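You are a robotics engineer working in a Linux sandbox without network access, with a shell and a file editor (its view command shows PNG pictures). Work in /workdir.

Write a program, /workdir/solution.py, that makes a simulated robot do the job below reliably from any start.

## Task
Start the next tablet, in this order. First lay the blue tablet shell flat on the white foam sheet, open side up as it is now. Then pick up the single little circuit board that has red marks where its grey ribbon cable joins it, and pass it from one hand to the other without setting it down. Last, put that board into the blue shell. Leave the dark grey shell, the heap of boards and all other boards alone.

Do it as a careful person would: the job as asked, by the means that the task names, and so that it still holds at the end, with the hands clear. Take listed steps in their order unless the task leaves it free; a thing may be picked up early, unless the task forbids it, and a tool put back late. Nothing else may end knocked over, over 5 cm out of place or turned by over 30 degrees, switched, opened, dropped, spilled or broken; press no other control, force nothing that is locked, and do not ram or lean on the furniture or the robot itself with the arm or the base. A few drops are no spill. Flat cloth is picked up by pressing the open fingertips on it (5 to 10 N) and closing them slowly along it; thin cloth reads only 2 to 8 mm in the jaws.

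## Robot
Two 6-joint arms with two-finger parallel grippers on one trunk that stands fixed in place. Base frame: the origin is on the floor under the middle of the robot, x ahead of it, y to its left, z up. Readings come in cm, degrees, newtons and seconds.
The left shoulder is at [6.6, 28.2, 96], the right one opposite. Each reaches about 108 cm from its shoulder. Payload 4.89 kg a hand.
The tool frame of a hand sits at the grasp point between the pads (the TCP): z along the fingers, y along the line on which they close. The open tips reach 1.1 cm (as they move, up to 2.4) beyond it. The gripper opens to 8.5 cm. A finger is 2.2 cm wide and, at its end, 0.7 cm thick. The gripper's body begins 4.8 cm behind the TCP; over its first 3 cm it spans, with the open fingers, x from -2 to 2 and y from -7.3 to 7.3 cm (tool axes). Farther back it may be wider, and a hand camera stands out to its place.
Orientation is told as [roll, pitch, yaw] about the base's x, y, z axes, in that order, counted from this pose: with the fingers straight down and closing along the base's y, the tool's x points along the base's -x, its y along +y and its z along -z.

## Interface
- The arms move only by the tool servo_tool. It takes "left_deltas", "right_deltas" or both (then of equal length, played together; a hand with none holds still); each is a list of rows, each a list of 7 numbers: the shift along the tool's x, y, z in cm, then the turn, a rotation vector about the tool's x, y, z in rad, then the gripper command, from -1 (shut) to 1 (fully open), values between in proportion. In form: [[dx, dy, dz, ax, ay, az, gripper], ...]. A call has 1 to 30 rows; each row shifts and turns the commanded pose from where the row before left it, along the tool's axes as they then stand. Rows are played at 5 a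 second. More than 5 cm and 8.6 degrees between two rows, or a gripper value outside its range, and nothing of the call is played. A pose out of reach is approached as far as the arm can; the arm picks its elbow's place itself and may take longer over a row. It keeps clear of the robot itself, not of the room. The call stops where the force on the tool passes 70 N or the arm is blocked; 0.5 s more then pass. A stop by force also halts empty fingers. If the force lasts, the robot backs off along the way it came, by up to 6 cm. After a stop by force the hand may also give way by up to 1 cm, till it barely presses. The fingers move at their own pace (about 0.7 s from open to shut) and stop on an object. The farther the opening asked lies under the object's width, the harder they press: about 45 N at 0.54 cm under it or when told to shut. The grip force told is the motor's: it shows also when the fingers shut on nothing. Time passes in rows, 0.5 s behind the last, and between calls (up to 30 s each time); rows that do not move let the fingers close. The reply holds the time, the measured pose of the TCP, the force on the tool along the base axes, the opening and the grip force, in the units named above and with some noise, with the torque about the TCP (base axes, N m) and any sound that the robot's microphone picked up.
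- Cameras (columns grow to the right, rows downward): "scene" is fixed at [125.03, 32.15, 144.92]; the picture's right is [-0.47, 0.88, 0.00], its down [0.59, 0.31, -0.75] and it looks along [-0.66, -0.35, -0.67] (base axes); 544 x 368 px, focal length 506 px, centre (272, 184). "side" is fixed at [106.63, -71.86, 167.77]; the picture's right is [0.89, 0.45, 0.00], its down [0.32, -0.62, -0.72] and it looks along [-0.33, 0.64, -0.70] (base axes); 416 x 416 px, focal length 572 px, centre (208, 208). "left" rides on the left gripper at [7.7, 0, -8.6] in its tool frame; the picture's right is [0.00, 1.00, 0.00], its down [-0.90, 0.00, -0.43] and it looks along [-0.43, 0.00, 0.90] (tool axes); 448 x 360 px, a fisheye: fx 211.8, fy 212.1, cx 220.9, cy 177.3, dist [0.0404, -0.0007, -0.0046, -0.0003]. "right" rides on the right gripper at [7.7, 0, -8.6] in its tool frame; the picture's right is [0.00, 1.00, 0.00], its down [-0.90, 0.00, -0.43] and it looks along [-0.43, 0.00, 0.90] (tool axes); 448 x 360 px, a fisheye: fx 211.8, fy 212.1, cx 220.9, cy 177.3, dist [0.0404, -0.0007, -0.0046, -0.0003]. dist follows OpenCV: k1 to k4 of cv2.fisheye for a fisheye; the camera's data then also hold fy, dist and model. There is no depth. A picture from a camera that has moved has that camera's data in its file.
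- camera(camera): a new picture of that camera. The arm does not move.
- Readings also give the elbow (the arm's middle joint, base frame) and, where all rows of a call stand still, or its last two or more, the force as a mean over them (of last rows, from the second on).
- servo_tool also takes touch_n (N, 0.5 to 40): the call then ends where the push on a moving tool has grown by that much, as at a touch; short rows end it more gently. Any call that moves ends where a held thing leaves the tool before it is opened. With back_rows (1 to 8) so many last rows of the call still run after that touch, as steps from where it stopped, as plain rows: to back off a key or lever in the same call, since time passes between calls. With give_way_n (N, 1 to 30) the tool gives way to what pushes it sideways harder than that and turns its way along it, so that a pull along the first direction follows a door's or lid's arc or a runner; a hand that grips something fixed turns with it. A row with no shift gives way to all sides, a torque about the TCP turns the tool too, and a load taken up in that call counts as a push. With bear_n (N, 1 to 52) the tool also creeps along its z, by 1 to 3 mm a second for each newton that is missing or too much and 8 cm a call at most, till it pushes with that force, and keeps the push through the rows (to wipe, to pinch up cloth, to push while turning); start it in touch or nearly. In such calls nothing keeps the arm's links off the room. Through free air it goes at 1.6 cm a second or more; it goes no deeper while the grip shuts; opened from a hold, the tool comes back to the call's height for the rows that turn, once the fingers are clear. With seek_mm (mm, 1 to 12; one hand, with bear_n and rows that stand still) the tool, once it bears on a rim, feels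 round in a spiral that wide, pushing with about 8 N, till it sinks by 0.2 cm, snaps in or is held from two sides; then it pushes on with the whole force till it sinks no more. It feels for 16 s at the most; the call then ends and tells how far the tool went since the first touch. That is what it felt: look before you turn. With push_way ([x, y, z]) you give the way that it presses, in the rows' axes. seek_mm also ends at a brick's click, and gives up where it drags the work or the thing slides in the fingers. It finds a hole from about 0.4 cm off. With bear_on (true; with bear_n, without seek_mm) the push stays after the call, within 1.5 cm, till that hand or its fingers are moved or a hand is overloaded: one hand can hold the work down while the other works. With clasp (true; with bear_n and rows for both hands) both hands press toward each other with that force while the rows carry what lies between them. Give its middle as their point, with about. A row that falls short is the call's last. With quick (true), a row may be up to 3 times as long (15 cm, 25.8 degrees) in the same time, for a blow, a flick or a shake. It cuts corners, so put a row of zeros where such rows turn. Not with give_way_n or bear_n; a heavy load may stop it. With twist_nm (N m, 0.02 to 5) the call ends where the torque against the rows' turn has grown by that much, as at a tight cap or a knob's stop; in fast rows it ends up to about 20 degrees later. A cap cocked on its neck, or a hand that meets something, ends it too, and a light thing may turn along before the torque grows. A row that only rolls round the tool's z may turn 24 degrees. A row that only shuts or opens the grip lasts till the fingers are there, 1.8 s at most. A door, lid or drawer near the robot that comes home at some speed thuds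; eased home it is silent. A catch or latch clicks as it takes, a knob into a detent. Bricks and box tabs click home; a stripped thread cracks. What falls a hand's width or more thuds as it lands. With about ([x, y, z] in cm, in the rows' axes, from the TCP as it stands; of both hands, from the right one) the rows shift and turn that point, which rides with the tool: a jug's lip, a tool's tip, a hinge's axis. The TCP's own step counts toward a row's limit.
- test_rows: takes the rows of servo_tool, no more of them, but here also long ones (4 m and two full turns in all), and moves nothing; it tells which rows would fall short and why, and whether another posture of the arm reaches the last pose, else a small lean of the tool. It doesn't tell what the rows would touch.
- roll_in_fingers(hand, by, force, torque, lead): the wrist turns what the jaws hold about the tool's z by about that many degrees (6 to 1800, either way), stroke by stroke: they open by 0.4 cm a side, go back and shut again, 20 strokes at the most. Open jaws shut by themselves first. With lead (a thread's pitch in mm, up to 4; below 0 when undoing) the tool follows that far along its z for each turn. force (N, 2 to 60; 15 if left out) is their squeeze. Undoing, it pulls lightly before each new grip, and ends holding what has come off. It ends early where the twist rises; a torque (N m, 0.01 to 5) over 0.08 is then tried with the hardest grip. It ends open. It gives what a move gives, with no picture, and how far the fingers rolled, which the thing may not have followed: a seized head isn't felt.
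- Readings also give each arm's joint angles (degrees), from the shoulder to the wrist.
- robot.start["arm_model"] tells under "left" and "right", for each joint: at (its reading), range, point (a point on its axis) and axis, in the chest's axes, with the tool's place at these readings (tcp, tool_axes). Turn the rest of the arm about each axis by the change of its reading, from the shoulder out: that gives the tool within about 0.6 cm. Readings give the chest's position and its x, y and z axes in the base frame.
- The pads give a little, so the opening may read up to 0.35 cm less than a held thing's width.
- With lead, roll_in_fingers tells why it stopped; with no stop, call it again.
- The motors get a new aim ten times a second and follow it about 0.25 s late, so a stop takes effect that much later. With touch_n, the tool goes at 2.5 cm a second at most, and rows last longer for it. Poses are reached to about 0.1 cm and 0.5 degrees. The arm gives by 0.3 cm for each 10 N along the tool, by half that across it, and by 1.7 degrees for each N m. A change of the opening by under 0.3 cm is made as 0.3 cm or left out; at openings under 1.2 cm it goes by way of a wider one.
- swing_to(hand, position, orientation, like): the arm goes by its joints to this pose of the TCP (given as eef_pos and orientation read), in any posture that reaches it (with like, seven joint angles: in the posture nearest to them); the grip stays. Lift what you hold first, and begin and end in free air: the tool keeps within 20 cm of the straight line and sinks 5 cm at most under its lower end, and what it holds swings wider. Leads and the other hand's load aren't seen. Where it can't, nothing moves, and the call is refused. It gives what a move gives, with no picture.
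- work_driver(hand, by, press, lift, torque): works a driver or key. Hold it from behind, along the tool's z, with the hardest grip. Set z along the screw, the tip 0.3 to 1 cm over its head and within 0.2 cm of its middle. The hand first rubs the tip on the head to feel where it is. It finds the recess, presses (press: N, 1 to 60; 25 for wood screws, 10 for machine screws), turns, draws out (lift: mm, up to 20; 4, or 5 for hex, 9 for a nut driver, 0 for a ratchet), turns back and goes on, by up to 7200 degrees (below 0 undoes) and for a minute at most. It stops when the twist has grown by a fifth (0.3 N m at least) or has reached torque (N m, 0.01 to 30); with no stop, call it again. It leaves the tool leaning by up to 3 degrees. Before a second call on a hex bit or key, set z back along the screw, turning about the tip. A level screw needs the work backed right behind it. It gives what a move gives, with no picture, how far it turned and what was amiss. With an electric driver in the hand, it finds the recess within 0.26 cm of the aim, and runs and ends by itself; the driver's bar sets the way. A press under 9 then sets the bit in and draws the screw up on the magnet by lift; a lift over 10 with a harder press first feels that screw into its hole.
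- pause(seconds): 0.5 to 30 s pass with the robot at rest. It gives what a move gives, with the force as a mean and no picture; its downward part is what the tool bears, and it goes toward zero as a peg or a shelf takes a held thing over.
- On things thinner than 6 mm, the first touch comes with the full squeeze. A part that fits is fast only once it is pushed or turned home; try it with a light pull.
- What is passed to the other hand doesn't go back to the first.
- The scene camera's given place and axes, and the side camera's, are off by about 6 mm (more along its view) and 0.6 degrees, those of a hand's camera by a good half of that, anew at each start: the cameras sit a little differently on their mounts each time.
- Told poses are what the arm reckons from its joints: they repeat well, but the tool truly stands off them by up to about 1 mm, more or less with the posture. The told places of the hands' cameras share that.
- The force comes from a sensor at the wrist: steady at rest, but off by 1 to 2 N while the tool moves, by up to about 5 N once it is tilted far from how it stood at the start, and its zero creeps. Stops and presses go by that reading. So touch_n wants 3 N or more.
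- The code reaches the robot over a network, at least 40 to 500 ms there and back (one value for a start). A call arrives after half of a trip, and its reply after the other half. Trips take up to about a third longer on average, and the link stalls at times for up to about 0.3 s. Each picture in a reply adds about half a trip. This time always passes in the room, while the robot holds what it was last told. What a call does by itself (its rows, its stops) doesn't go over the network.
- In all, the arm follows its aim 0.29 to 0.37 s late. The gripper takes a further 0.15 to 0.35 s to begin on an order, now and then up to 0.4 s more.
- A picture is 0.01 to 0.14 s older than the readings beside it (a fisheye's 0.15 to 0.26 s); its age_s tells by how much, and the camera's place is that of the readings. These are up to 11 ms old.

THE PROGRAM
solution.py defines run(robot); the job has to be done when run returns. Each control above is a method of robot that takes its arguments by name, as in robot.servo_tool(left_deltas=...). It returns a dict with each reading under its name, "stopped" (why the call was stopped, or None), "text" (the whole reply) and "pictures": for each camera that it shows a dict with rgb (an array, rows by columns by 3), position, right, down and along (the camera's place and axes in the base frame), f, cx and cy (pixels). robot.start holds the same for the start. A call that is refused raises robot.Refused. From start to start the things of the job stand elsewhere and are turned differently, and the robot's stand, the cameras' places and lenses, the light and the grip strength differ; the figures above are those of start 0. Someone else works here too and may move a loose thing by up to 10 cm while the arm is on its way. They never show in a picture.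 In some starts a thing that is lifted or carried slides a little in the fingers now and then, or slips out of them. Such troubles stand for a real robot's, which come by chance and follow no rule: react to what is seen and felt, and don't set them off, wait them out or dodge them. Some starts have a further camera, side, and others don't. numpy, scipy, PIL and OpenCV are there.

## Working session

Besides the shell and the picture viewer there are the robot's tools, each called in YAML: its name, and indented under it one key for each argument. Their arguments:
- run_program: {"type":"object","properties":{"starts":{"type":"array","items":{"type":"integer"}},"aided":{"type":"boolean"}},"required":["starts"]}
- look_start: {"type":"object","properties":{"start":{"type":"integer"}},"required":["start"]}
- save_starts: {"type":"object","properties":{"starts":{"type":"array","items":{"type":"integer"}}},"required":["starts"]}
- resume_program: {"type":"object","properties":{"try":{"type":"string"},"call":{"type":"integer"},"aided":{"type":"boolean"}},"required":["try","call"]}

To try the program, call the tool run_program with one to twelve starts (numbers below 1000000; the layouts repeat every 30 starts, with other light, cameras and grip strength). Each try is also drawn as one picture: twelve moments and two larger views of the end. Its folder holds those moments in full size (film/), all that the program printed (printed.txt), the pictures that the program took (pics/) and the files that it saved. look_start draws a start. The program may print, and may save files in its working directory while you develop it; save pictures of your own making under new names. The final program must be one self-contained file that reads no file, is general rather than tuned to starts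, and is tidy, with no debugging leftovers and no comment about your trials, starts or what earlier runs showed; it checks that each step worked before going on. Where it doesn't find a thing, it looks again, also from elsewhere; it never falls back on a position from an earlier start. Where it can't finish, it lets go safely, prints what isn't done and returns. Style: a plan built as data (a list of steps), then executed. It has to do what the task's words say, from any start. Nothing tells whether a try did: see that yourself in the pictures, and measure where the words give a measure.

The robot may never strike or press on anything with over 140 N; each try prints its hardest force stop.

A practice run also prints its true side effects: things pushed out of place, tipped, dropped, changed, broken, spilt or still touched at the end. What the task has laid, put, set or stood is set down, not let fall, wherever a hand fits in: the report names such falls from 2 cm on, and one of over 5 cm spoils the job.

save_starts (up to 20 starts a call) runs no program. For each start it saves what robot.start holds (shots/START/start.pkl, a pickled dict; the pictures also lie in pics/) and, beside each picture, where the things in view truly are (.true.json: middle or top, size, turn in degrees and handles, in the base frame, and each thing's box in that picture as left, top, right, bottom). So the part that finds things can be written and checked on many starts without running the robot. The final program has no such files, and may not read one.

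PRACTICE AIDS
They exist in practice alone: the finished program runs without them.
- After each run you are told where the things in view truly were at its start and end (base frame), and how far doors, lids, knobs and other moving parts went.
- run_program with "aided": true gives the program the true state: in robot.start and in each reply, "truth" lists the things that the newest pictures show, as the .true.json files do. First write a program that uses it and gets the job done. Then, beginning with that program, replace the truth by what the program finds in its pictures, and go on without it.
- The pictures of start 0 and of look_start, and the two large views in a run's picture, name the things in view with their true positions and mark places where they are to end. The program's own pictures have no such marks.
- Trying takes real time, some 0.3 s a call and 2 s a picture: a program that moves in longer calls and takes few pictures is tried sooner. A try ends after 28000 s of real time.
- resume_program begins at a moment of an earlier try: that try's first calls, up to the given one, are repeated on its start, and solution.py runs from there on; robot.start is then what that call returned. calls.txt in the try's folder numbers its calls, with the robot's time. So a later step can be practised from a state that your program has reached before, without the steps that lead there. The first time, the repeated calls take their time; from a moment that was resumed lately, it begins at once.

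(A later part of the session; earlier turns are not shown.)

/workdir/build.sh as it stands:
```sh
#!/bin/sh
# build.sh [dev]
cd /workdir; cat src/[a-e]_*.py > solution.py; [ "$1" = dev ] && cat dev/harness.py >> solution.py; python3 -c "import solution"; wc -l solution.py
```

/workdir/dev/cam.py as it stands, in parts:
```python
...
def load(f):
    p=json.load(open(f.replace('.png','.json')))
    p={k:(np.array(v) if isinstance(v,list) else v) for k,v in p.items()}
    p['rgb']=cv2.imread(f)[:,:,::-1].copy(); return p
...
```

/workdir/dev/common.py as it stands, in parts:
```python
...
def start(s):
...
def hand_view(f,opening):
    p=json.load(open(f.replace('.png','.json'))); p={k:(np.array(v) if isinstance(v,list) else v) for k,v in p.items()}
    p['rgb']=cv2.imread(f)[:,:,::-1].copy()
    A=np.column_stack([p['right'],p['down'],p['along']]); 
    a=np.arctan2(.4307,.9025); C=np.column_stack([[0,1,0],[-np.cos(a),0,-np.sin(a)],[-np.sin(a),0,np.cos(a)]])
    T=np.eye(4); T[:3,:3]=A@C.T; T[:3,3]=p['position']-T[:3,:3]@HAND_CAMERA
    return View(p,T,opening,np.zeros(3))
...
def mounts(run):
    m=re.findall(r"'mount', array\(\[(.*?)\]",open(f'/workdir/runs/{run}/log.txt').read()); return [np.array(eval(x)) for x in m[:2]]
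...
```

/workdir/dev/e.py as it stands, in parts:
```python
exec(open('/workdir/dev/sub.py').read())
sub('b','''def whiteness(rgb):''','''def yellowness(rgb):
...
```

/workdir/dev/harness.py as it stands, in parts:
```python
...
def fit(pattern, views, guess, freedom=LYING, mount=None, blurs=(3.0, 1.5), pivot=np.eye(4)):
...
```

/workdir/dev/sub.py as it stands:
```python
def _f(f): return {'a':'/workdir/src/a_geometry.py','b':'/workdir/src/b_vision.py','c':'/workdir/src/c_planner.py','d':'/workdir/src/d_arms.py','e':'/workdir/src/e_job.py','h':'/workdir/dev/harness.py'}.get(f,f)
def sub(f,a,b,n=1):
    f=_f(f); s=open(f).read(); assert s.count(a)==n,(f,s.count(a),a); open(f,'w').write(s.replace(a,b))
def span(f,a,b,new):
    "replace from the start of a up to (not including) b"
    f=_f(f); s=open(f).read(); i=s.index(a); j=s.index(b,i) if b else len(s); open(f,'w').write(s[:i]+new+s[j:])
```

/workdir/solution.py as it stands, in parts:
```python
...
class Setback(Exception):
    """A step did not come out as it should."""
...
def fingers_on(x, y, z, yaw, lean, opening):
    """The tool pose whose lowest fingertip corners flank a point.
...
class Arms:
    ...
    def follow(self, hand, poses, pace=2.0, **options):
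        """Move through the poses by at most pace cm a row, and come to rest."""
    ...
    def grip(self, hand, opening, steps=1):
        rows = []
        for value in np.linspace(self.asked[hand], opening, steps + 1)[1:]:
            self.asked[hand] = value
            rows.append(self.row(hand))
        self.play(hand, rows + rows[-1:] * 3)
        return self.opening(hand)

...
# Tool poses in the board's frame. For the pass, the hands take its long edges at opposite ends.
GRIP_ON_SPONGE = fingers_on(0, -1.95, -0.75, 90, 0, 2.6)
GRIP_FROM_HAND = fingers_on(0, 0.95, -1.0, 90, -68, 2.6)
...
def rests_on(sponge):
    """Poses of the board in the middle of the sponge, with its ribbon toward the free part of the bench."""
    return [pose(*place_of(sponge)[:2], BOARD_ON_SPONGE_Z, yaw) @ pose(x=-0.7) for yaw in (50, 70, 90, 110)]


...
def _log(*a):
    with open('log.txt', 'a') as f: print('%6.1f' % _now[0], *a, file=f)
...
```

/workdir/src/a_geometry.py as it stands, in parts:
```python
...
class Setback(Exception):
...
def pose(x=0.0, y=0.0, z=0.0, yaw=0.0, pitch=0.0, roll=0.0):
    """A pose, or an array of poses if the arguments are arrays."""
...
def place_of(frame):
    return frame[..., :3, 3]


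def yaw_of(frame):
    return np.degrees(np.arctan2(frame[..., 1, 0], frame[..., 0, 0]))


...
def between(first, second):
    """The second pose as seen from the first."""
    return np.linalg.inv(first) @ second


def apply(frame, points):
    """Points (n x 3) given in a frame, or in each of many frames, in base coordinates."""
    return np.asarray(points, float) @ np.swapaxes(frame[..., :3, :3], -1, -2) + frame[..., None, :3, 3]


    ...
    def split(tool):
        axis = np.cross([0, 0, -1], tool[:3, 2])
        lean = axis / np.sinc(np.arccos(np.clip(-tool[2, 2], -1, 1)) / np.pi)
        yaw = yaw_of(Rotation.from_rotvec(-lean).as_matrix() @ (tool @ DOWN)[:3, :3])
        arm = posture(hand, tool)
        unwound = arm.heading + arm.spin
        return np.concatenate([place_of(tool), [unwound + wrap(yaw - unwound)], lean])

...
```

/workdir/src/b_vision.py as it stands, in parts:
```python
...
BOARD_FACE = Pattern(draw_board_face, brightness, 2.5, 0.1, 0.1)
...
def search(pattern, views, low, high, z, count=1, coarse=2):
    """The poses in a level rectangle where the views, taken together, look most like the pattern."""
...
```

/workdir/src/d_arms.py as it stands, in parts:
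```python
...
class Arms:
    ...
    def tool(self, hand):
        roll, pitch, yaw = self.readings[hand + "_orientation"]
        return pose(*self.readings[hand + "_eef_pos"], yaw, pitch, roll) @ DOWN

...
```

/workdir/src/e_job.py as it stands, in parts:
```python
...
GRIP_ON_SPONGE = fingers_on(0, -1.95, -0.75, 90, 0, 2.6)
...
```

```bash
cd /workdir && python3 - <<'EOF'
exec(open('/workdir/dev/common.py').read())
M=mounts('018_start28'); print(M)
v=hand_view('/workdir/runs/020_start28/pics/385_right.png',2.5); v.mount=M[0]
g=v.tool@np.linalg.inv(GRIP_ON_SPONGE)
r=fit(BOARD_FACE,[v],g,(0.3,0.5,0.1,2,0,0),blurs=(3,2,1.2)); G=between(r.pose,v.tool)
print(r.score,place_of(G),place_of(GRIP_ON_SPONGE))
# where the fingers stood relative to the true board at the sponge picks
import re
for run in sorted(os.listdir('/workdir/runs')):
    if not run.startswith(('013','017','018')): continue
    L=open(f'/workdir/runs/{run}/log.txt').read().split('\n'); b=None; o=[]
    for i,l in enumerate(L):
        m=re.search(r'board\(\[(.*?)\], ([-0-9.]+)',l)
        if m: b=pose(*eval(m[1]),float(m[2]))
        if 'pick up the board' in l: st=0
        m=re.search(r'right 4  \[(.*?)\] \[(.*?)\] F \[(.*?)\] o (2\.[45]\d?)',l)
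        if m and any('pick up the' in x for x in L[max(0,i-12):i]):
            p=apply(np.linalg.inv(b),[eval(m[1])])[0]; o.append('yaw%.0f y%.2f z%.2f F%.1f'%(yaw_of(b),p[1],eval(m[1])[2],eval(m[3])[2]))
    print(run,' | '.join(o))
EOF
grep -o '"name": "ribbon cable"[^}]*' shots/0/pics/*right.true.json | head -3 | cut -c1-400; grep -o '"name": "sponge"[^}]*' shots/0/pics/*right.true.json | cut -c1-400
```

```text
[array([ 0.11, -0.13,  0.02]), array([-0.18,  0.02, -1.19])]
0.8287773902787137 [-0.01 -1.58  1.58] [ 0.   -1.95  1.61]
013_start10 yaw92 y-1.82 z81.25 F4.5
013_start11 yaw91 y-1.90 z81.23 F4.2 | yaw87 y-1.86 z81.27 F3.4
013_start12 yaw91 y-1.98 z81.25 F3.9
013_start13 yaw90 y-1.74 z81.22 F5.3
013_start14 yaw90 y-2.07 z81.28 F2.9
013_start15 yaw88 y-1.77 z81.24 F4.3
013_start16 yaw90 y-1.78 z81.17 F3.9
013_start17 yaw91 y-1.68 z81.22 F3.6
013_start18 yaw90 y-1.98 z81.28 F3.9
013_start7 yaw89 y-1.77 z81.29 F3.4
013_start8 yaw90 y-1.90 z81.21 F3.7
013_start9 yaw90 y-1.97 z81.19 F4.7
017_start21 yaw89 y-1.84 z81.27 F2.8 | yaw38 y-1.80 z81.30 F3.2 | yaw37 y-1.63 z81.17 F2.5 | yaw21 y-1.80 z81.26 F5.0
017_start23 yaw90 y-2.01 z81.28 F3.3 | yaw53 y-1.93 z81.26 F4.4 | yaw44 y-1.87 z81.13 F3.3 | yaw19 y-1.66 z81.21 F4.9
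017_start25 yaw90 y-1.85 z81.28 F4.1 | yaw54 y-1.82 z81.29 F4.1 | yaw45 y-1.77 z81.28 F4.5 | yaw45 y-1.78 z81.29 F4.0
017_start26 yaw89 y-1.91 z81.26 F4.1 | yaw45 y-1.91 z81.28 F4.2 | yaw47 y-1.81 z81.27 F4.2
017_start27 yaw91 y-1.82 z81.29 F3.3 | yaw35 y-1.76 z81.25 F4.0 | yaw47 y-1.73 z81.23 F3.9 | yaw45 y-1.86 z81.23 F4.3
017_start28 yaw90 y-1.75 z81.22 F3.2
018_start22 yaw89 y-1.86 z81.27 F3.8 | yaw45 y-1.78 z81.19 F4.4 | yaw51 y-1.93 z81.31 F3.7 | yaw20 y-1.88 z81.32 F4.3
018_start26 yaw89 y-1.96 z81.29 F3.4 | yaw46 y-1.95 z81.25 F5.0 | yaw22 y-1.75 z81.23 F3.3 | yaw21 y-1.72 z81.31 F4.5
018_start28 yaw89 y-1.77 z81.24 F2.9 | yaw52 y-1.81 z81.24 F3.8 | yaw45 y-1.80 z81.26 F2.8 | yaw21 y-1.71 z81.24 F3.6
018_start29 yaw90 y-2.01 z81.25 F4.4 | yaw50 y-2.11 z81.23 F3.8 | yaw46 y-2.03 z81.24 F3.8 | yaw19 y-2.05 z81.27 F3.6
"name": "ribbon cable", "centre": [72.0, -6.4, 79.2], "moves": "turns", "axis": [-1.0, 0.0, 0.0], "pivot": [72.0, -9.8, 79.3], "now": 2.0, "shut_open": [0.0, 120.0], "box": [263, 226, 295, 232]
"name": "ribbon cable", "centre": [72.0, 0.1, 78.5], "moves": "turns", "axis": [-1.0, 0.0, 0.0], "pivot": [72.0, -3.2, 79.1], "now": 8.3, "shut_open": [0.0, 120.0]
"name": "ribbon cable", "centre": [80.4, -33.8, 77.5], "moves": "turns", "axis": [0.58, 0.79, 0.2], "pivot": [83.1, -35.8, 77.6], "now": -8.6, "shut_open": [0.0, 120.0]
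"name": "sponge", "centre": [72.0, -11.0, 77.6], "corners": [[75.0, -15.5, 76.3], [75.0, -6.5, 76.3], [69.0, -6.5, 76.3], [69.0, -15.5, 77.7]], "top_z": 79.2, "box": [232, 206, 283, 242]
```

```bash
cd /workdir && cat > /tmp/ed.py <<'EOF'
exec(open('/workdir/dev/sub.py').read())
sub('e','for yaw in (50, 70, 90, 110)]','for yaw in (50, 70, 90, 35, 20)]')
sub('e','GRIP_ON_SPONGE = fingers_on(0, -1.95,','GRIP_ON_SPONGE = fingers_on(0, -2.1,')
EOF
python3 /tmp/ed.py && python3 dev/t6.py | grep -v "45\|edge\| 60\| 55\|foam\|rim"
cat > dev/x3.py <<'EOF'
# forced troubles: belief shifts standing for a mover, a post-pass drop, a failed pass, no side camera
_st = {}
def _once(key):
    first = key not in _st; _st[key] = 1; return first
def _mode(job): return int(abs(job.arms.robot.start['left_eef_pos'][0] * 100 + job.arms.robot.start['right_eef_pos'][1] * 137))
def _patch(word, before):
    global PLAN
    def wrap_(step):
        def act(job):
            before(job); step.act(job)
        return step._replace(act=act)
    PLAN = [wrap_(s) if word in s.name else s for s in PLAN]
def _noside(job): job.arms.fixed_cameras = ['scene']
_patch('find the foam', _noside)
def _shell_moved(job):
    if _once('shell'):
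        a = _mode(job) % 4; d = [(0, 7), (6, 3), (2.5, 0), (-3, 5)][a]
        _log('FORCED shell shift', d); job.shell = pose(*d) @ job.shell
_patch('lay the shell', _shell_moved)
def _board_moved(job):
    if _once('board'):
        a = _mode(job) % 3; d = [(0, 7), (-2, 2), (6, 3)][a]
        _log('FORCED board shift', d); job.board = pose(*d) @ job.board
_patch('pick up the board', _board_moved)
def _late(job):
    if _once('late'):
        m = _mode(job) % 5; _log('FORCED late', m)
        if m < 2:
            job.arms.grip('left', 3.6); job.arms.asked['left'] = 4.6; raise Setback('forced drop')
        if m == 2: job.shell = pose(6, -4) @ job.shell
        if m >= 3:
            job.arms.follow('left', [pose(*((-6, 3, 0) if m == 3 else (0, 4, 0))) @ job.arms.tool('left')], 1.0)
            job.arms.grip('left', 3.6); job.arms.asked['left'] = 4.6; raise Setback('forced drop')
_patch('put the board', _late)
EOF
./build.sh dev; cat dev/x3.py >> solution.py; python3 -c "import solution"; python3 - <<'EOF'
import pickle
for s in range(30):
    st=pickle.load(open(f'/workdir/shots/{s}/start.pkl','rb')); m=int(abs(st['left_eef_pos'][0]*100+st['right_eef_pos'][1]*137)); print(s,(m%4,m%3,m%5),'side' in st['pictures'],end='; ')
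EOF
```

```text
0 0
  bench #2 4 short y-0.0 up(-0.3,0.0) cam(1.0,-0.0) b0.11 L35
    top #0 28 long y1.9 up(0.0,0.4) cam(-0.0,-0.9) b0.39 L50
     in #0 0 short y0.0 up(-0.4,0.0) cam(0.9,-0.0) b0.04 L35
     in #1 1 short y0.0 up(-0.4,-0.0) cam(-0.9,-0.0) b0.04 L35
   wall #19 1 short y0.0 up(-0.4,-0.0) cam(-0.9,-0.0) b-0.40 L35
5 5
  bench #7 28 long y1.9 up(0.0,0.4) cam(-0.0,-0.9) b0.09 L50
    top #12 12 long y-1.4 up(-0.0,-0.3) cam(0.0,1.0) b0.27 L50
     in #1 1 short y0.0 up(-0.4,-0.0) cam(-0.9,-0.0) b0.04 L20
     in #3 1 short y0.0 up(-0.4,-0.0) cam(-0.9,-0.0) b0.04 L20
   wall #21 1 short y0.0 up(-0.4,-0.0) cam(-0.9,-0.0) b-0.40 L20
-5 -5
  bench #2 5 short y0.0 up(-0.3,-0.0) cam(-1.0,-0.0) b0.11 L50
    top #0 8 long y-1.9 up(-0.0,-0.4) cam(0.0,0.9) b0.39 L50
     in #0 0 short y0.0 up(-0.4,0.0) cam(0.9,-0.0) b0.04 L35
     in #1 1 short y-0.0 up(-0.4,-0.0) cam(-0.9,-0.0) b0.04 L35
   wall #0 28 long y1.9 up(0.0,0.4) cam(-0.0,-0.9) b0.05 L50
5 -5
  bench #2 5 short y-0.0 up(-0.3,-0.0) cam(-1.0,-0.0) b0.11 L50
    top #0 29 long y1.9 up(-0.0,0.4) cam(-0.0,0.9) b0.39 L50
     in #0 0 short y0.0 up(-0.4,0.0) cam(0.9,-0.0) b0.04 L35
     in #3 1 short y0.0 up(-0.4,-0.0) cam(-0.9,-0.0) b0.04 L35
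   wall #19 1 short y0.0 up(-0.4,-0.0) cam(-0.9,-0.0) b-0.40 L35
-5 5
  bench #7 8 long y-1.9 up(-0.0,-0.4) cam(0.0,0.9) b0.09 L50
    top #2 28 long y1.9 up(0.0,0.4) cam(-0.0,-0.9) b0.39 L50
     in #1 1 short y0.0 up(-0.4,-0.0) cam(-0.9,-0.0) b0.04 L20
     in #3 1 short y-0.0 up(-0.4,-0.0) cam(-0.9,-0.0) b0.04 L20
   wall #0 28 long y1.9 up(0.0,0.4) cam(-0.0,-0.9) b0.05 L50
1394 solution.py
0 (2, 2, 1) True; 1 (2, 1, 0) True; 2 (0, 1, 1) True; 3 (1, 1, 4) True; 4 (0, 2, 1) True; 5 (2, 0, 0) True; 6 (0, 2, 1) True; 7 (2, 0, 0) True; 8 (0, 0, 2) True; 9 (3, 2, 4) True; 10 (2, 2, 2) True; 11 (1, 2, 4) True; 12 (2, 1, 2) True; 13 (3, 2, 3) True; 14 (0, 0, 0) True; 15 (1, 0, 4) True; 16 (2, 0, 2) True; 17 (0, 2, 0) True; 18 (2, 1, 1) True; 19 (1, 1, 4) True; 20 (2, 0, 1) True; 21 (0, 2, 1) True; 22 (0, 0, 2) True; 23 (1, 0, 4) True; 24 (3, 1, 1) True; 25 (1, 0, 2) True; 26 (3, 1, 1) True; 27 (2, 1, 3) True; 28 (3, 2, 3) True; 29 (2, 0, 1) True; 
```

run_program:
  starts: [3,8,13,1,24,10]
  aided: true

```text
start 3: the program ran to its end; ended at 323 s after 120 calls; force stops 0; side effects: returned board was let fall 2 cm into its place; picture: runs/021_start3/film.png
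truly, at the start (base frame, cm): tablet shell middle [73.2, 15.4, 76.4], turned -4.0 degrees; foam sheet middle [97.1, -3.3, 76.0], its own corners [[81.8, 6.4, 76.1], [83.9, -12.3, 76.1], [112.4, -13.0, 75.8], [110.3, 5.8, 75.8]], 100% lying open; returned board middle [72.0, -6.0, 79.4], turned 90.0 degrees; screw shaker middle [69.0, 38.5, 77.5], turned -70.0 degrees; ribbon cable middle [72.0, -1.4, 79.2], turned to 2.0 degrees (shut 0.0, open 120.0); sponge middle [72.0, -6.0, 77.6]; earth cord middle [70.8, -14.7, 76.2]; ribbon cable middle [72.0, 5.1, 78.5], turned to 8.3 degrees (shut 0.0, open 120.0); steel bracket middle [74.9, -42.4, 96.6], turned -115.0 degrees; strap snap middle [80.2, -13.2, 77.0], turned 134.0 degrees; wrist strap middle [82.8, -15.9, 77.1], its own corners [[80.4, -13.7, 76.1], [80.7, -13.4, 76.1], [80.7, -13.4, 78.2], [80.5, -13.7, 78.2]], 17% lying open; tweezer leg middle [71.5, -47.4, 96.9], turned to -0.0 degrees (shut 0.0, open 3.0); tweezers middle [71.8, -47.4, 96.9], turned -56.0 degrees; ribbon cable middle [80.4, -28.8, 77.5], turned to -8.6 degrees (shut 0.0, open 120.0); ribbon cable middle [77.4, -32.6, 76.7], turned to -0.7 degrees (shut 0.0, open 120.0); ribbon cable middle [78.6, -30.8, 76.1], turned to -0.9 degrees (shut 0.0, open 120.0)
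truly, at the end (base frame, cm): tablet shell middle [97.0, -3.2, 76.5], turned -90.0 degrees; foam sheet middle [97.1, -3.3, 76.0], its own corners [[81.8, 6.4, 76.1], [83.9, -12.3, 76.1], [112.4, -12.9, 75.8], [110.3, 5.8, 75.8]], 100% lying open; returned board middle [92.5, 0.8, 76.6], turned 24.0 degrees; tweezers middle [71.8, -47.4, 96.9], turned -56.0 degrees; screw shaker middle [69.0, 38.5, 77.5], turned -70.0 degrees; cover tray middle [74.0, -53.2, 94.4], turned 91.0 degrees; earth cord middle [70.8, -14.7, 76.2]; foam tray middle [74.4, -53.6, 90.3], turned -89.0 degrees; ribbon cable middle [77.4, -32.6, 76.7], turned to -0.7 degrees (shut 0.0, open 120.0); sponge middle [72.0, -6.0, 77.6]; ribbon cable middle [77.2, -33.6, 76.1], turned to -0.4 degrees (shut 0.0, open 120.0); ribbon cable middle [78.7, -33.8, 76.8], turned to -2.8 degrees (shut 0.0, open 120.0); ribbon cable middle [78.6, -30.8, 76.1], turned to -0.9 degrees (shut 0.0, open 120.0); ribbon cable middle [79.1, -32.9, 76.8], turned to -3.1 degrees (shut 0.0, open 120.0); ribbon cable middle [80.4, -28.8, 77.5], turned to -8.6 degrees (shut 0.0, open 120.0); foam tray middle [75.0, -53.3, 86.2], turned -90.0 degrees
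truly, parts that move: ribbon cable turns from 0 (shut) to 120 (open) degrees: 2 at the start, 2 to 2 on the way, 2 at the end; ribbon cable turns from 0 (shut) to 120 (open) degrees: 8.3 at the start, 8.3 to 8.7 on the way, 8.7 at the end; tweezer leg turns from 0 (shut) to 3 (open) degrees: -0 at the start, -0 to -0 on the way, -0 at the end; ribbon cable turns from 0 (shut) to 120 (open) degrees: -8.6 at the start, -8.6 to -8.6 on the way, -8.6 at the end; ribbon cable turns from 0 (shut) to 120 (open) degrees: -0.7 at the start, -0.7 to -0.7 on the way, -0.7 at the end; ribbon cable turns from 0 (shut) to 120 (open) degrees: -0.9 at the start, -0.9 to -0.9 on the way, -0.9 at the end; ribbon cable turns from 0 (shut) to 120 (open) degrees: -0.4 at the start, -0.4 to -0.4 on the way, -0.4 at the end; emergency stop slides from 0 (shut) to 6 (open) mm: 0 at the start, 0 to 0 on the way, 0 at the end
Trying to lay the shell on the foam: the blue shell is not where it was expected.
Trying to pick up the board: the board is not where it was expected.
Trying to put the board into the shell: forced drop.
Done: the shell lies on the foam, and the board, passed from hand to hand, lies in the shell.

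start 8: the program ran to its end; ended at 586 s after 240 calls; force stops 0; side effects: none; picture: runs/021_start8/film.png
truly, at the start (base frame, cm): tablet shell middle [85.9, 13.3, 76.4], turned 66.0 degrees; foam sheet middle [97.1, -8.3, 76.0], its own corners [[81.8, 1.4, 76.1], [83.9, -17.3, 76.1], [112.4, -18.0, 75.8], [110.3, 0.8, 75.8]], 100% lying open; returned board middle [72.0, -11.0, 79.4], turned 90.0 degrees; earth cord middle [70.8, -19.7, 76.2]; steel bracket middle [74.9, -47.4, 96.6], turned -115.0 degrees; sponge middle [72.0, -11.0, 77.6]; ribbon cable middle [72.0, -6.4, 79.2], turned to 2.0 degrees (shut 0.0, open 120.0); tweezer leg middle [71.5, -52.4, 96.9], turned to -0.0 degrees (shut 0.0, open 3.0); strap snap middle [80.2, -18.2, 77.0], turned 134.0 degrees; screw shaker middle [69.0, 33.5, 77.5], turned -70.0 degrees; tweezers middle [71.8, -52.4, 96.9], turned -56.0 degrees; ribbon cable middle [80.4, -33.8, 77.5], turned to -8.6 degrees (shut 0.0, open 120.0); wrist strap middle [82.8, -20.9, 77.1], its own corners [[80.4, -18.7, 76.1], [80.7, -18.4, 76.1], [80.7, -18.4, 78.2], [80.5, -18.7, 78.2]], 17% lying open; ribbon cable middle [77.4, -37.6, 76.7], turned to -0.7 degrees (shut 0.0, open 120.0); ribbon cable middle [78.6, -35.8, 76.1], turned to -0.9 degrees (shut 0.0, open 120.0); emergency stop middle [93.1, 41.5, 84.6], slid to 0.0 (shut 0.0, open 0.6)
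truly, at the end (base frame, cm): tablet shell middle [97.1, -8.0, 76.5], turned 90.0 degrees; foam sheet middle [97.1, -8.3, 76.0], its own corners [[81.9, 1.4, 76.1], [83.9, -17.3, 76.1], [112.4, -18.0, 75.8], [110.3, 0.8, 75.8]], 100% lying open; returned board middle [92.7, -8.8, 76.5], turned 18.0 degrees; steel bracket middle [74.9, -47.4, 96.6], turned -115.0 degrees; screw shaker middle [69.0, 33.5, 77.5], turned -70.0 degrees; tweezer leg middle [71.5, -52.4, 96.9], turned to -0.0 degrees (shut 0.0, open 3.0); tweezers middle [71.8, -52.4, 96.9], turned -56.0 degrees; earth cord middle [70.8, -19.7, 76.2]; sponge middle [72.3, -9.9, 77.6]; cover tray middle [74.0, -58.2, 94.4], turned 91.0 degrees; ribbon cable middle [77.4, -37.6, 76.7], turned to -0.7 degrees (shut 0.0, open 120.0); ribbon cable middle [77.2, -38.6, 76.1], turned to -0.4 degrees (shut 0.0, open 120.0); ribbon cable middle [80.4, -33.8, 77.5], turned to -8.6 degrees (shut 0.0, open 120.0); ribbon cable middle [78.6, -35.8, 76.1], turned to -0.9 degrees (shut 0.0, open 120.0); strap snap middle [80.2, -18.2, 77.0], turned 134.0 degrees; ribbon cable middle [79.1, -37.9, 76.8], turned to -3.1 degrees (shut 0.0, open 120.0)
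truly, parts that move: ribbon cable turns from 0 (shut) to 120 (open) degrees: 2 at the start, 2 to 2.4 on the way, 2.4 at the end; tweezer leg turns from 0 (shut) to 3 (open) degrees: -0 at the start, -0 to -0 on the way, -0 at the end; ribbon cable turns from 0 (shut) to 120 (open) degrees: -8.6 at the start, -8.6 to -8.6 on the way, -8.6 at the end; ribbon cable turns from 0 (shut) to 120 (open) degrees: -0.7 at the start, -0.7 to -0.7 on the way, -0.7 at the end; ribbon cable turns from 0 (shut) to 120 (open) degrees: -0.9 at the start, -0.9 to -0.9 on the way, -0.9 at the end; emergency stop slides from 0 (shut) to 6 (open) mm: 0 at the start, 0 to 0 on the way, 0 at the end; belt stop button slides from 0 (shut) to 4 (open) mm: -0 at the start, -0 to -0 on the way, -0 at the end; belt start button slides from 0 (shut) to 4 (open) mm: -0 at the start, -0 to -0 on the way, -0 at the end
Trying to lay the shell on the foam: the blue shell is not where it was expected.
Trying to pick up the board: the board is not where it was expected.
Trying to put the board into the shell: the blue shell is not where it was expected.
Trying to find the blue shell: the board had to be put down again.
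Trying to fetch the board, if it has fallen: the sponge is not where it was expected.
Trying to fetch the board, if it has fallen: the sponge is not where it was expected.
Trying to fetch the board, if it has fallen: the left arm stopped: stopped in row 9 (left hand): the held thing left the tool; the commanded pose is now the measured one.
Done: the shell lies on the foam, and the board, passed from hand to hand, lies in the shell.

start 13: the program ran to its end; ended at 786 s after 334 calls; force stops 0; side effects: none; picture: runs/021_start13/film.png
truly, at the start (base frame, cm): tablet shell middle [77.4, 9.4, 76.4], turned -87.0 degrees; foam sheet middle [102.1, -8.3, 76.0], its own corners [[86.8, 1.4, 76.1], [88.9, -17.3, 76.1], [117.4, -18.0, 75.8], [115.3, 0.8, 75.8]], 100% lying open; returned board middle [77.0, -11.0, 79.4], turned 90.0 degrees; earth cord middle [75.8, -19.7, 76.2]; screw shaker middle [74.0, 33.5, 77.5], turned -70.0 degrees; sponge middle [77.0, -11.0, 77.6]; ribbon cable middle [77.0, -6.4, 79.2], turned to 2.0 degrees (shut 0.0, open 120.0); tweezer leg middle [76.5, -52.4, 96.9], turned to -0.0 degrees (shut 0.0, open 3.0); tweezers middle [76.8, -52.4, 96.9], turned -56.0 degrees; strap snap middle [85.2, -18.2, 77.0], turned 134.0 degrees; ribbon cable middle [85.4, -33.8, 77.5], turned to -8.6 degrees (shut 0.0, open 120.0); ribbon cable middle [82.4, -37.6, 76.7], turned to -0.7 degrees (shut 0.0, open 120.0); wrist strap middle [87.8, -20.9, 77.1], its own corners [[85.4, -18.7, 76.1], [85.7, -18.4, 76.1], [85.7, -18.4, 78.2], [85.5, -18.7, 78.2]], 17% lying open; ribbon cable middle [83.6, -35.8, 76.1], turned to -0.9 degrees (shut 0.0, open 120.0); ribbon cable middle [82.2, -38.6, 76.1], turned to -0.4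 degrees (shut 0.0, open 120.0); ribbon cable middle [77.0, 0.1, 78.5], turned to 8.3 degrees (shut 0.0, open 120.0)
truly, at the end (base frame, cm): tablet shell middle [101.3, -8.0, 76.5], turned -86.0 degrees; foam sheet middle [101.3, -8.2, 76.0], its own corners [[85.3, 0.3, 76.1], [88.9, -18.3, 76.1], [117.3, -16.6, 75.8], [113.8, 1.9, 75.8]], 100% lying open; returned board middle [95.3, -6.7, 76.5], turned -2.0 degrees; screw shaker middle [74.0, 33.5, 77.5], turned -70.0 degrees; earth cord middle [75.8, -19.7, 76.2]; sponge middle [77.0, -10.7, 77.6]; cover tray middle [79.0, -58.2, 94.4], turned 91.0 degrees
truly, parts that move: ribbon cable turns from 0 (shut) to 120 (open) degrees: 2 at the start, 2 to 2.3 on the way, 2.3 at the end; tweezer leg turns from 0 (shut) to 3 (open) degrees: -0 at the start, -0 to -0 on the way, -0 at the end; ribbon cable turns from 0 (shut) to 120 (open) degrees: -8.6 at the start, -8.6 to -8.6 on the way, -8.6 at the end; ribbon cable turns from 0 (shut) to 120 (open) degrees: -0.7 at the start, -0.7 to -0.7 on the way, -0.7 at the end; ribbon cable turns from 0 (shut) to 120 (open) degrees: -0.9 at the start, -0.9 to -0.9 on the way, -0.9 at the end; ribbon cable turns from 0 (shut) to 120 (open) degrees: -0.4 at the start, -0.4 to -0.4 on the way, -0.4 at the end; ribbon cable turns from 0 (shut) to 120 (open) degrees: 8.3 at the start, 8.3 to 8.8 on the way, 8.8 at the end; emergency stop slides from 0 (shut) to 6 (open) mm: 0 at the start, 0 to 0 on the way, 0 at the end
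Trying to lay the shell on the foam: no way for the shell to the foam.
Trying to lay the shell on the foam: the blue shell is not where it was expected.
Trying to find the blue shell: the right arm did not get where it was sent.
Trying to pick up the board: the board is not where it was expected.
Trying to put the board into the shell: forced drop.
Trying to fetch the board, if it has fallen: the left arm stopped: stopped in row 3 (left hand): the held thing left the tool; the commanded pose is now the measured one.
Trying to fetch the board, if it has fallen: the left arm stopped: stopped in row 4 (left hand): the held thing left the tool; the commanded pose is now the measured one.
Trying to fetch the board, if it has fallen: the left arm stopped: stopped in row 4 (left hand): the held thing left the tool; the commanded pose is now the measured one.
Trying to fetch the board, if it has fallen: the left arm stopped: stopped in row 4 (left hand): the held thing left the tool; the commanded pose is now the measured one.
Done: the shell lies on the foam, and the board, passed from hand to hand, lies in the shell.

start 1: the program ran to its end; ended at 507 s after 196 calls; force stops 0; side effects: returned board was let fall 4 cm into its place; picture: runs/021_start1/film.png
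truly, at the start (base frame, cm): tablet shell middle [91.8, 15.0, 76.4], turned 5.0 degrees; foam sheet middle [102.1, -13.3, 76.0], its own corners [[86.8, -3.6, 76.1], [88.9, -22.3, 76.1], [117.4, -23.0, 75.8], [115.3, -4.2, 75.8]], 100% lying open; returned board middle [77.0, -16.0, 79.4], turned 90.0 degrees; screw shaker middle [74.0, 28.5, 77.5], turned -70.0 degrees; ribbon cable middle [77.0, -11.4, 79.2], turned to 2.0 degrees (shut 0.0, open 120.0); sponge middle [77.0, -16.0, 77.6]; earth cord middle [75.8, -24.7, 76.2]; ribbon cable middle [77.0, -4.9, 78.5], turned to 8.3 degrees (shut 0.0, open 120.0); strap snap middle [85.2, -23.2, 77.0], turned 134.0 degrees; wrist strap middle [87.8, -25.9, 77.1], its own corners [[85.4, -23.7, 76.1], [85.7, -23.4, 76.1], [85.7, -23.4, 78.2], [85.5, -23.7, 78.2]], 17% lying open; tweezer leg middle [76.5, -57.4, 96.9], turned to -0.0 degrees (shut 0.0, open 3.0); ribbon cable middle [85.4, -38.8, 77.5], turned to -8.6 degrees (shut 0.0, open 120.0)
truly, at the end (base frame, cm): tablet shell middle [101.9, -13.2, 76.5], turned -88.0 degrees; foam sheet middle [102.1, -13.3, 76.0], its own corners [[86.9, -3.6, 76.1], [88.9, -22.3, 76.1], [117.4, -23.0, 75.8], [115.4, -4.2, 75.8]], 100% lying open; returned board middle [94.4, -13.3, 76.5], turned 28.0 degrees; screw shaker middle [74.0, 28.5, 77.5], turned -70.0 degrees; earth cord middle [75.8, -24.7, 76.2]; sponge middle [77.0, -16.3, 77.6]
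truly, parts that move: ribbon cable turns from 0 (shut) to 120 (open) degrees: 2 at the start, -3 to 2.2 on the way, -3 at the end; ribbon cable turns from 0 (shut) to 120 (open) degrees: 8.3 at the start, 8.3 to 8.8 on the way, 8.8 at the end; tweezer leg turns from 0 (shut) to 3 (open) degrees: -0 at the start, -0 to -0 on the way, -0 at the end; ribbon cable turns from 0 (shut) to 120 (open) degrees: -8.6 at the start, -8.6 to -8.6 on the way, -8.6 at the end; emergency stop slides from 0 (shut) to 6 (open) mm: 0 at the start, 0 to 0 on the way, 0 at the end; belt stop button slides from 0 (shut) to 4 (open) mm: -0 at the start, -0 to -0 on the way, -0 at the end; belt speed dial turns from 0 (shut) to 90 (open) degrees: 0 at the start, 0 to 0 on the way, 0 at the end; ribbon cable turns from 0 (shut) to 120 (open) degrees: -0.2 at the start, -0.2 to -0.2 on the way, -0.2 at the end
Trying to lay the shell on the foam: the blue shell has moved.
Trying to lay the shell on the foam: the right arm stopped: stopped in row 5 (right hand): the held thing left the tool; the commanded pose is now the measured one.
Trying to lay the shell on the foam: the right arm stopped: stopped in row 27 (right hand): the held thing left the tool; the commanded pose is now the measured one.
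Trying to pick up the board: the board is not where it was expected.
Trying to put the board into the shell: forced drop.
Done: the shell lies on the foam, and the board, passed from hand to hand, lies in the shell.

start 24: the program ran to its end; ended at 267 s after 118 calls; force stops 0; side effects: returned board was let fall 4 cm into its place; picture: runs/021_start24/film.png
truly, at the start (base frame, cm): tablet shell middle [67.5, 10.1, 76.4], turned 178.0 degrees; foam sheet middle [97.1, -8.3, 76.0], its own corners [[81.8, 1.4, 76.1], [83.9, -17.3, 76.1], [112.4, -18.0, 75.8], [110.3, 0.8, 75.8]], 100% lying open; returned board middle [72.0, -11.0, 79.4], turned 90.0 degrees; screw shaker middle [69.0, 33.5, 77.5], turned -70.0 degrees; earth cord middle [70.8, -19.7, 76.2]; sponge middle [72.0, -11.0, 77.6]; ribbon cable middle [72.0, -6.4, 79.2], turned to 2.0 degrees (shut 0.0, open 120.0); ribbon cable middle [72.0, 0.1, 78.5], turned to 8.3 degrees (shut 0.0, open 120.0); steel bracket middle [74.9, -47.4, 96.6], turned -115.0 degrees; strap snap middle [80.2, -18.2, 77.0], turned 134.0 degrees; tweezer leg middle [71.5, -52.4, 96.9], turned to -0.0 degrees (shut 0.0, open 3.0); tweezers middle [71.8, -52.4, 96.9], turned -56.0 degrees; wrist strap middle [82.8, -20.9, 77.1], its own corners [[80.4, -18.7, 76.1], [80.7, -18.4, 76.1], [80.7, -18.4, 78.2], [80.5, -18.7, 78.2]], 17% lying open; ribbon cable middle [80.4, -33.8, 77.5], turned to -8.6 degrees (shut 0.0, open 120.0); ribbon cable middle [77.4, -37.6, 76.7], turned to -0.7 degrees (shut 0.0, open 120.0); ribbon cable middle [78.6, -35.8, 76.1], turned to -0.9 degrees (shut 0.0, open 120.0)
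truly, at the end (base frame, cm): tablet shell middle [97.2, -8.1, 76.5], turned 90.0 degrees; foam sheet middle [97.1, -8.3, 76.0], its own corners [[81.8, 1.4, 76.1], [83.9, -17.3, 76.1], [112.4, -17.9, 75.8], [110.3, 0.8, 75.8]], 100% lying open; returned board middle [92.9, -8.0, 76.5], turned 21.0 degrees; steel bracket middle [74.9, -47.4, 96.6], turned -115.0 degrees; screw shaker middle [69.0, 33.5, 77.5], turned -70.0 degrees; tweezer leg middle [71.5, -52.4, 96.9], turned to -0.0 degrees (shut 0.0, open 3.0); tweezers middle [71.8, -52.4, 96.9], turned -56.0 degrees; earth cord middle [70.8, -19.7, 76.2]; sponge middle [72.0, -11.3, 77.6]; cover tray middle [74.0, -58.2, 94.4], turned 91.0 degrees; ribbon cable middle [77.4, -37.6, 76.7], turned to -0.7 degrees (shut 0.0, open 120.0); ribbon cable middle [77.2, -38.6, 76.1], turned to -0.4 degrees (shut 0.0, open 120.0); ribbon cable middle [80.4, -33.8, 77.5], turned to -8.6 degrees (shut 0.0, open 120.0); ribbon cable middle [78.6, -35.8, 76.1], turned to -0.9 degrees (shut 0.0, open 120.0); strap snap middle [80.2, -18.2, 77.0], turned 134.0 degrees; ribbon cable middle [79.1, -37.9, 76.8], turned to -3.1 degrees (shut 0.0, open 120.0)
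truly, parts that move: ribbon cable turns from 0 (shut) to 120 (open) degrees: 2 at the start, 2 to 2.3 on the way, 2.3 at the end; ribbon cable turns from 0 (shut) to 120 (open) degrees: 8.3 at the start, 8.3 to 8.7 on the way, 8.7 at the end; tweezer leg turns from 0 (shut) to 3 (open) degrees: -0 at the start, -0 to -0 on the way, -0 at the end; ribbon cable turns from 0 (shut) to 120 (open) degrees: -8.6 at the start, -8.6 to -8.6 on the way, -8.6 at the end; ribbon cable turns from 0 (shut) to 120 (open) degrees: -0.7 at the start, -0.7 to -0.7 on the way, -0.7 at the end; ribbon cable turns from 0 (shut) to 120 (open) degrees: -0.9 at the start, -0.9 to -0.9 on the way, -0.9 at the end; ribbon cable turns from 0 (shut) to 120 (open) degrees: -0.4 at the start, -0.4 to -0.4 on the way, -0.4 at the end; emergency stop slides from 0 (shut) to 6 (open) mm: 0 at the start, 0 to 0 on the way, 0 at the end
Trying to lay the shell on the foam: the blue shell is not where it was expected.
Trying to pick up the board: the board is not where it was expected.
Trying to put the board into the shell: forced drop.
Done: the shell lies on the foam, and the board, passed from hand to hand, lies in the shell.

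start 10: the program ran to its end; ended at 252 s after 114 calls; force stops 0; side effects: none; picture: runs/021_start10/film.png
truly, at the start (base frame, cm): tablet shell middle [79.2, 16.1, 76.4], turned -82.0 degrees; foam sheet middle [97.1, -8.3, 76.0], its own corners [[81.8, 1.4, 76.1], [83.9, -17.3, 76.1], [112.4, -18.0, 75.8], [110.3, 0.8, 75.8]], 100% lying open; returned board middle [72.0, -11.0, 79.4], turned 90.0 degrees; earth cord middle [70.8, -19.7, 76.2]; sponge middle [72.0, -11.0, 77.6]; strap snap middle [80.2, -18.2, 77.0], turned 134.0 degrees; ribbon cable middle [72.0, -6.4, 79.2], turned to 2.0 degrees (shut 0.0, open 120.0); wrist strap middle [82.8, -20.9, 77.1], its own corners [[80.4, -18.7, 76.1], [80.7, -18.4, 76.1], [80.7, -18.4, 78.2], [80.5, -18.7, 78.2]], 17% lying open; steel bracket middle [74.9, -47.4, 96.6], turned -115.0 degrees; ribbon cable middle [80.4, -33.8, 77.5], turned to -8.6 degrees (shut 0.0, open 120.0); ribbon cable middle [78.6, -35.8, 76.1], turned to -0.9 degrees (shut 0.0, open 120.0); ribbon cable middle [77.4, -37.6, 76.7], turned to -0.7 degrees (shut 0.0, open 120.0); ribbon cable middle [81.9, -33.9, 76.2], turned to 0.5 degrees (shut 0.0, open 120.0); ribbon cable middle [83.5, -34.3, 77.2], turned to -3.5 degrees (shut 0.0, open 120.0); ribbon cable middle [79.1, -37.9, 76.8], turned to -3.1 degrees (shut 0.0, open 120.0); ribbon cable middle [83.4, -35.0, 77.4], turned to -2.5 degrees (shut 0.0, open 120.0)
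truly, at the end (base frame, cm): tablet shell middle [97.2, -8.2, 76.5], turned -89.0 degrees; foam sheet middle [97.1, -8.3, 76.0], its own corners [[81.8, 1.4, 76.1], [83.9, -17.3, 76.1], [112.4, -18.0, 75.8], [110.3, 0.8, 75.8]], 100% lying open; returned board middle [93.1, -9.4, 76.5], turned 16.0 degrees; steel bracket middle [74.9, -47.4, 96.6], turned -115.0 degrees; screw shaker middle [69.0, 33.5, 77.5], turned -70.0 degrees; tweezers middle [71.8, -52.4, 96.9], turned -56.0 degrees; earth cord middle [70.8, -19.7, 76.2]; sponge middle [72.0, -11.1, 77.6]; ribbon cable middle [77.4, -37.6, 76.7], turned to -0.7 degrees (shut 0.0, open 120.0); cover tray middle [74.0, -58.2, 94.4], turned 91.0 degrees; ribbon cable middle [77.2, -38.6, 76.1], turned to -0.4 degrees (shut 0.0, open 120.0); ribbon cable middle [80.4, -33.8, 77.5], turned to -8.6 degrees (shut 0.0, open 120.0); ribbon cable middle [78.6, -35.8, 76.1], turned to -0.9 degrees (shut 0.0, open 120.0); strap snap middle [80.2, -18.2, 77.0], turned 134.0 degrees; ribbon cable middle [79.1, -37.9, 76.8], turned to -3.1 degrees (shut 0.0, open 120.0); ribbon cable middle [78.7, -38.8, 76.8], turned to -2.8 degrees (shut 0.0, open 120.0)
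truly, parts that move: ribbon cable turns from 0 (shut) to 120 (open) degrees: 2 at the start, 2 to 2 on the way, 2 at the end; ribbon cable turns from 0 (shut) to 120 (open) degrees: -8.6 at the start, -8.6 to -8.6 on the way, -8.6 at the end; ribbon cable turns from 0 (shut) to 120 (open) degrees: -0.9 at the start, -0.9 to -0.9 on the way, -0.9 at the end; ribbon cable turns from 0 (shut) to 120 (open) degrees: -0.7 at the start, -0.7 to -0.7 on the way, -0.7 at the end; ribbon cable turns from 0 (shut) to 120 (open) degrees: 0.5 at the start, 0.5 to 0.5 on the way, 0.5 at the end; ribbon cable turns from 0 (shut) to 120 (open) degrees: -3.5 at the start, -3.5 to -3.5 on the way, -3.5 at the end; ribbon cable turns from 0 (shut) to 120 (open) degrees: -3.1 at the start, -3.1 to -3.1 on the way, -3.1 at the end; ribbon cable turns from 0 (shut) to 120 (open) degrees: -2.5 at the start, -2.5 to -2.5 on the way, -2.5 at the end
Trying to lay the shell on the foam: the blue shell has moved.
Trying to pick up the board: the board is not where it was expected.
Done: the shell lies on the foam, and the board, passed from hand to hand, lies in the shell.
```

```bash
cd /workdir; dev/lg 021_start13 200 | grep -B7 -A2 "did not get" | cut -c1-200; echo; dev/lg 021_start13 230 | sed -n '/FORCED late/,$p' | grep -v "fit MARKS\|fit FOAM\|fit SHELL\|fit SPONGE" | grep -A9 "GRASP" | grep -v "fit \|t8" | sed -E 's/the commanded.*//; s/array//g' | cut -c1-210 | head -60
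```

```text
 91.7 fit SHELL_BLUE 1 [ 73.44 17.27 76.35 -100.68 0. 0. ] score -0.05 seen 0.81 ERR [ -3.96 7.87 -0.05 -13.68 0. ] 
 93.7 #41 left 4 [75.56 21.92 88.49] [0.1 0.0 2.8] F-0.4 o 1.96 
 93.7 !!! Setback('the blue shell is not where it was expected')
 93.7 === find the blue shell
 96.9 #42 left 12 [83.99 15.98 105.97] [-0.1 -0.1 70.1] F-0.8 o 8.51 
 100.9 #44 left 15 [50.1 38.18 106.07] [-0.3 0.3 -0.5] F0.3 o 8.51 
 104.2 #45 right 13 [82.81 -4.92 105.85] [0.1 -0.1 -67.6] F-0.3 o 8.51 
 104.2 !!! Setback('the right arm did not get where it was sent')
 104.2 === find the blue shell
 107.8 #46 right 13 [49.95 -25.86 106.09] [0.3 0.1 -0.4] F0.9 o 8.51 

 320.8 GRASP left True [34] w 2.6 bite -0.16 up [0.13 0.61 0.78]
 324.8 #139 right 13 [50.02 -25.99 106.11] [-0.2 0.0 0.2] F0.6 o 8.51 
 331.1 #140 left 27 [86.08 -2.41 84.55] [0.2 44.8 135.5] F0.7 o 6.0 
 338.6 #145 left 11 t4 [86.15 -2.47 78.54] [0.1 45.4 135.9] F2.3 o 3.68 STOP11 touch 
 339.8 #146 left 2 [86.15 -2.46 78.56] [0.2 45.3 135.9] F1.2 o 3.68 
 342.7 #147 left 9 [86.18 -2.4 78.74] [0.0 45.5 135.8] F3.1 o 1.77 shell([101.9 -8.1 76.6] -88.0 0 [76.2 77.0]) foam([102.0 -8.3 76.0]) board([88.0 -4.9 76.7] 43.0 14 [76.0 77.4])
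--
 408.2 GRASP left True [34 34] w 2.6 bite -0.17 up [0.15 0.63 0.77]
 412.3 #177 right 13 [49.95 -25.92 105.93] [0.0 0.1 0.0] F0.2 o 8.51 
 418.5 #178 left 27 [85.83 -2.91 84.69] [0.2 45.1 132.8] F0.5 o 6.05 
 426.1 #183 left 11 t4 [86.05 -2.84 78.55] [-0.3 44.7 133.0] F1.8 o 3.73 STOP11 touch 
 427.3 #184 left 2 [86.05 -2.84 78.57] [-0.2 44.7 133.0] F0.9 o 3.73 
 430.3 #185 left 9 [86.08 -2.78 78.79] [-0.4 44.9 132.9] F3.2 o 1.84 shell([101.8 -8.1 76.5] -86.0 0 [76.2 76.9]) foam([101.8 -8.3 76.0]) board([87.8 -5.3 76.6] 39.0 16 [76.0 77.3])
--
 498.9 GRASP left True [34 34 34] w 2.6 bite -0.18 up [0.17 0.65 0.74]
 503.8 #215 right 13 [50.01 -25.93 106.04] [0.0 0.1 0.0] F0.7 o 8.51 
 509.8 #216 left 26 [85.94 -3.08 84.73] [0.0 44.9 129.1] F0.4 o 6.07 
 517.5 #221 left 11 t4 [85.94 -3.08 78.48] [0.3 45.3 128.8] F1.9 o 3.68 STOP11 touch 
 518.7 #222 left 2 [85.94 -3.08 78.5] [0.4 45.3 128.9] F1.4 o 3.68 
 521.7 #223 left 9 [85.99 -3.03 78.75] [0.2 45.6 128.8] F3.6 o 1.84 shell([101.6 -8.1 76.5] -84.0 0 [76.2 76.9]) foam([101.6 -8.2 76.0]) board([87.5 -5.7 76.6] 35.0 19 [76.0 77.3])
--
 587.0 GRASP left True [34 34 34 34] w 2.6 bite -0.20 up [0.18 0.66 0.73]
 592.2 #253 right 13 [49.99 -25.92 105.97] [-0.2 0.0 -0.1] F-0.1 o 8.51 
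 598.0 #254 left 25 [85.93 -3.14 84.58] [-0.3 45.0 124.3] F0.5 o 6.0 
 605.6 #259 left 11 t4 [85.76 -3.21 78.51] [0.1 44.9 124.1] F2.2 o 3.73 STOP11 touch 
 606.8 #260 left 2 [85.76 -3.21 78.53] [0.2 44.8 124.2] F1.4 o 3.73 
 609.7 #261 left 9 [85.82 -3.19 78.76] [0.2 45.0 124.1] F2.9 o 1.77 shell([101.5 -8.0 76.5] -83.0 0 [76.2 76.9]) foam([101.5 -8.2 76.0]) board([87.2 -6.0 76.6] 33.0 19 [76.0 77.3])
--
 679.2 GRASP left True [34 34 34 34 6] w 4.4 bite 0.03 up [-0.53 -0.04 0.85]
 683.4 #291 right 13 [50.01 -25.88 106.01] [0.1 0.2 0.0] F0.4 o 8.51 
 689.0 #292 left 24 [86.46 -6.33 84.85] [0.0 45.1 -146.9] F0.6 o 7.84 
 697.0 #297 left 11 t4 [86.31 -6.31 78.27] [0.9 45.0 -146.2] F4.2 o 5.52 
 698.2 #298 left 2 [86.3 -6.31 78.28] [0.8 44.9 -146.3] F3.5 o 5.52 
 702.1 #299 left 9 [86.31 -6.4 78.45] [0.9 44.9 -146.0] F5.6 o 4.39 shell([101.3 -8.0 76.5] -85.0 0 [76.2 76.9]) foam([101.4 -8.2 76.0]) board([87.1 -5.9 76.5] 36.0 12 [76.0 77.1])
```

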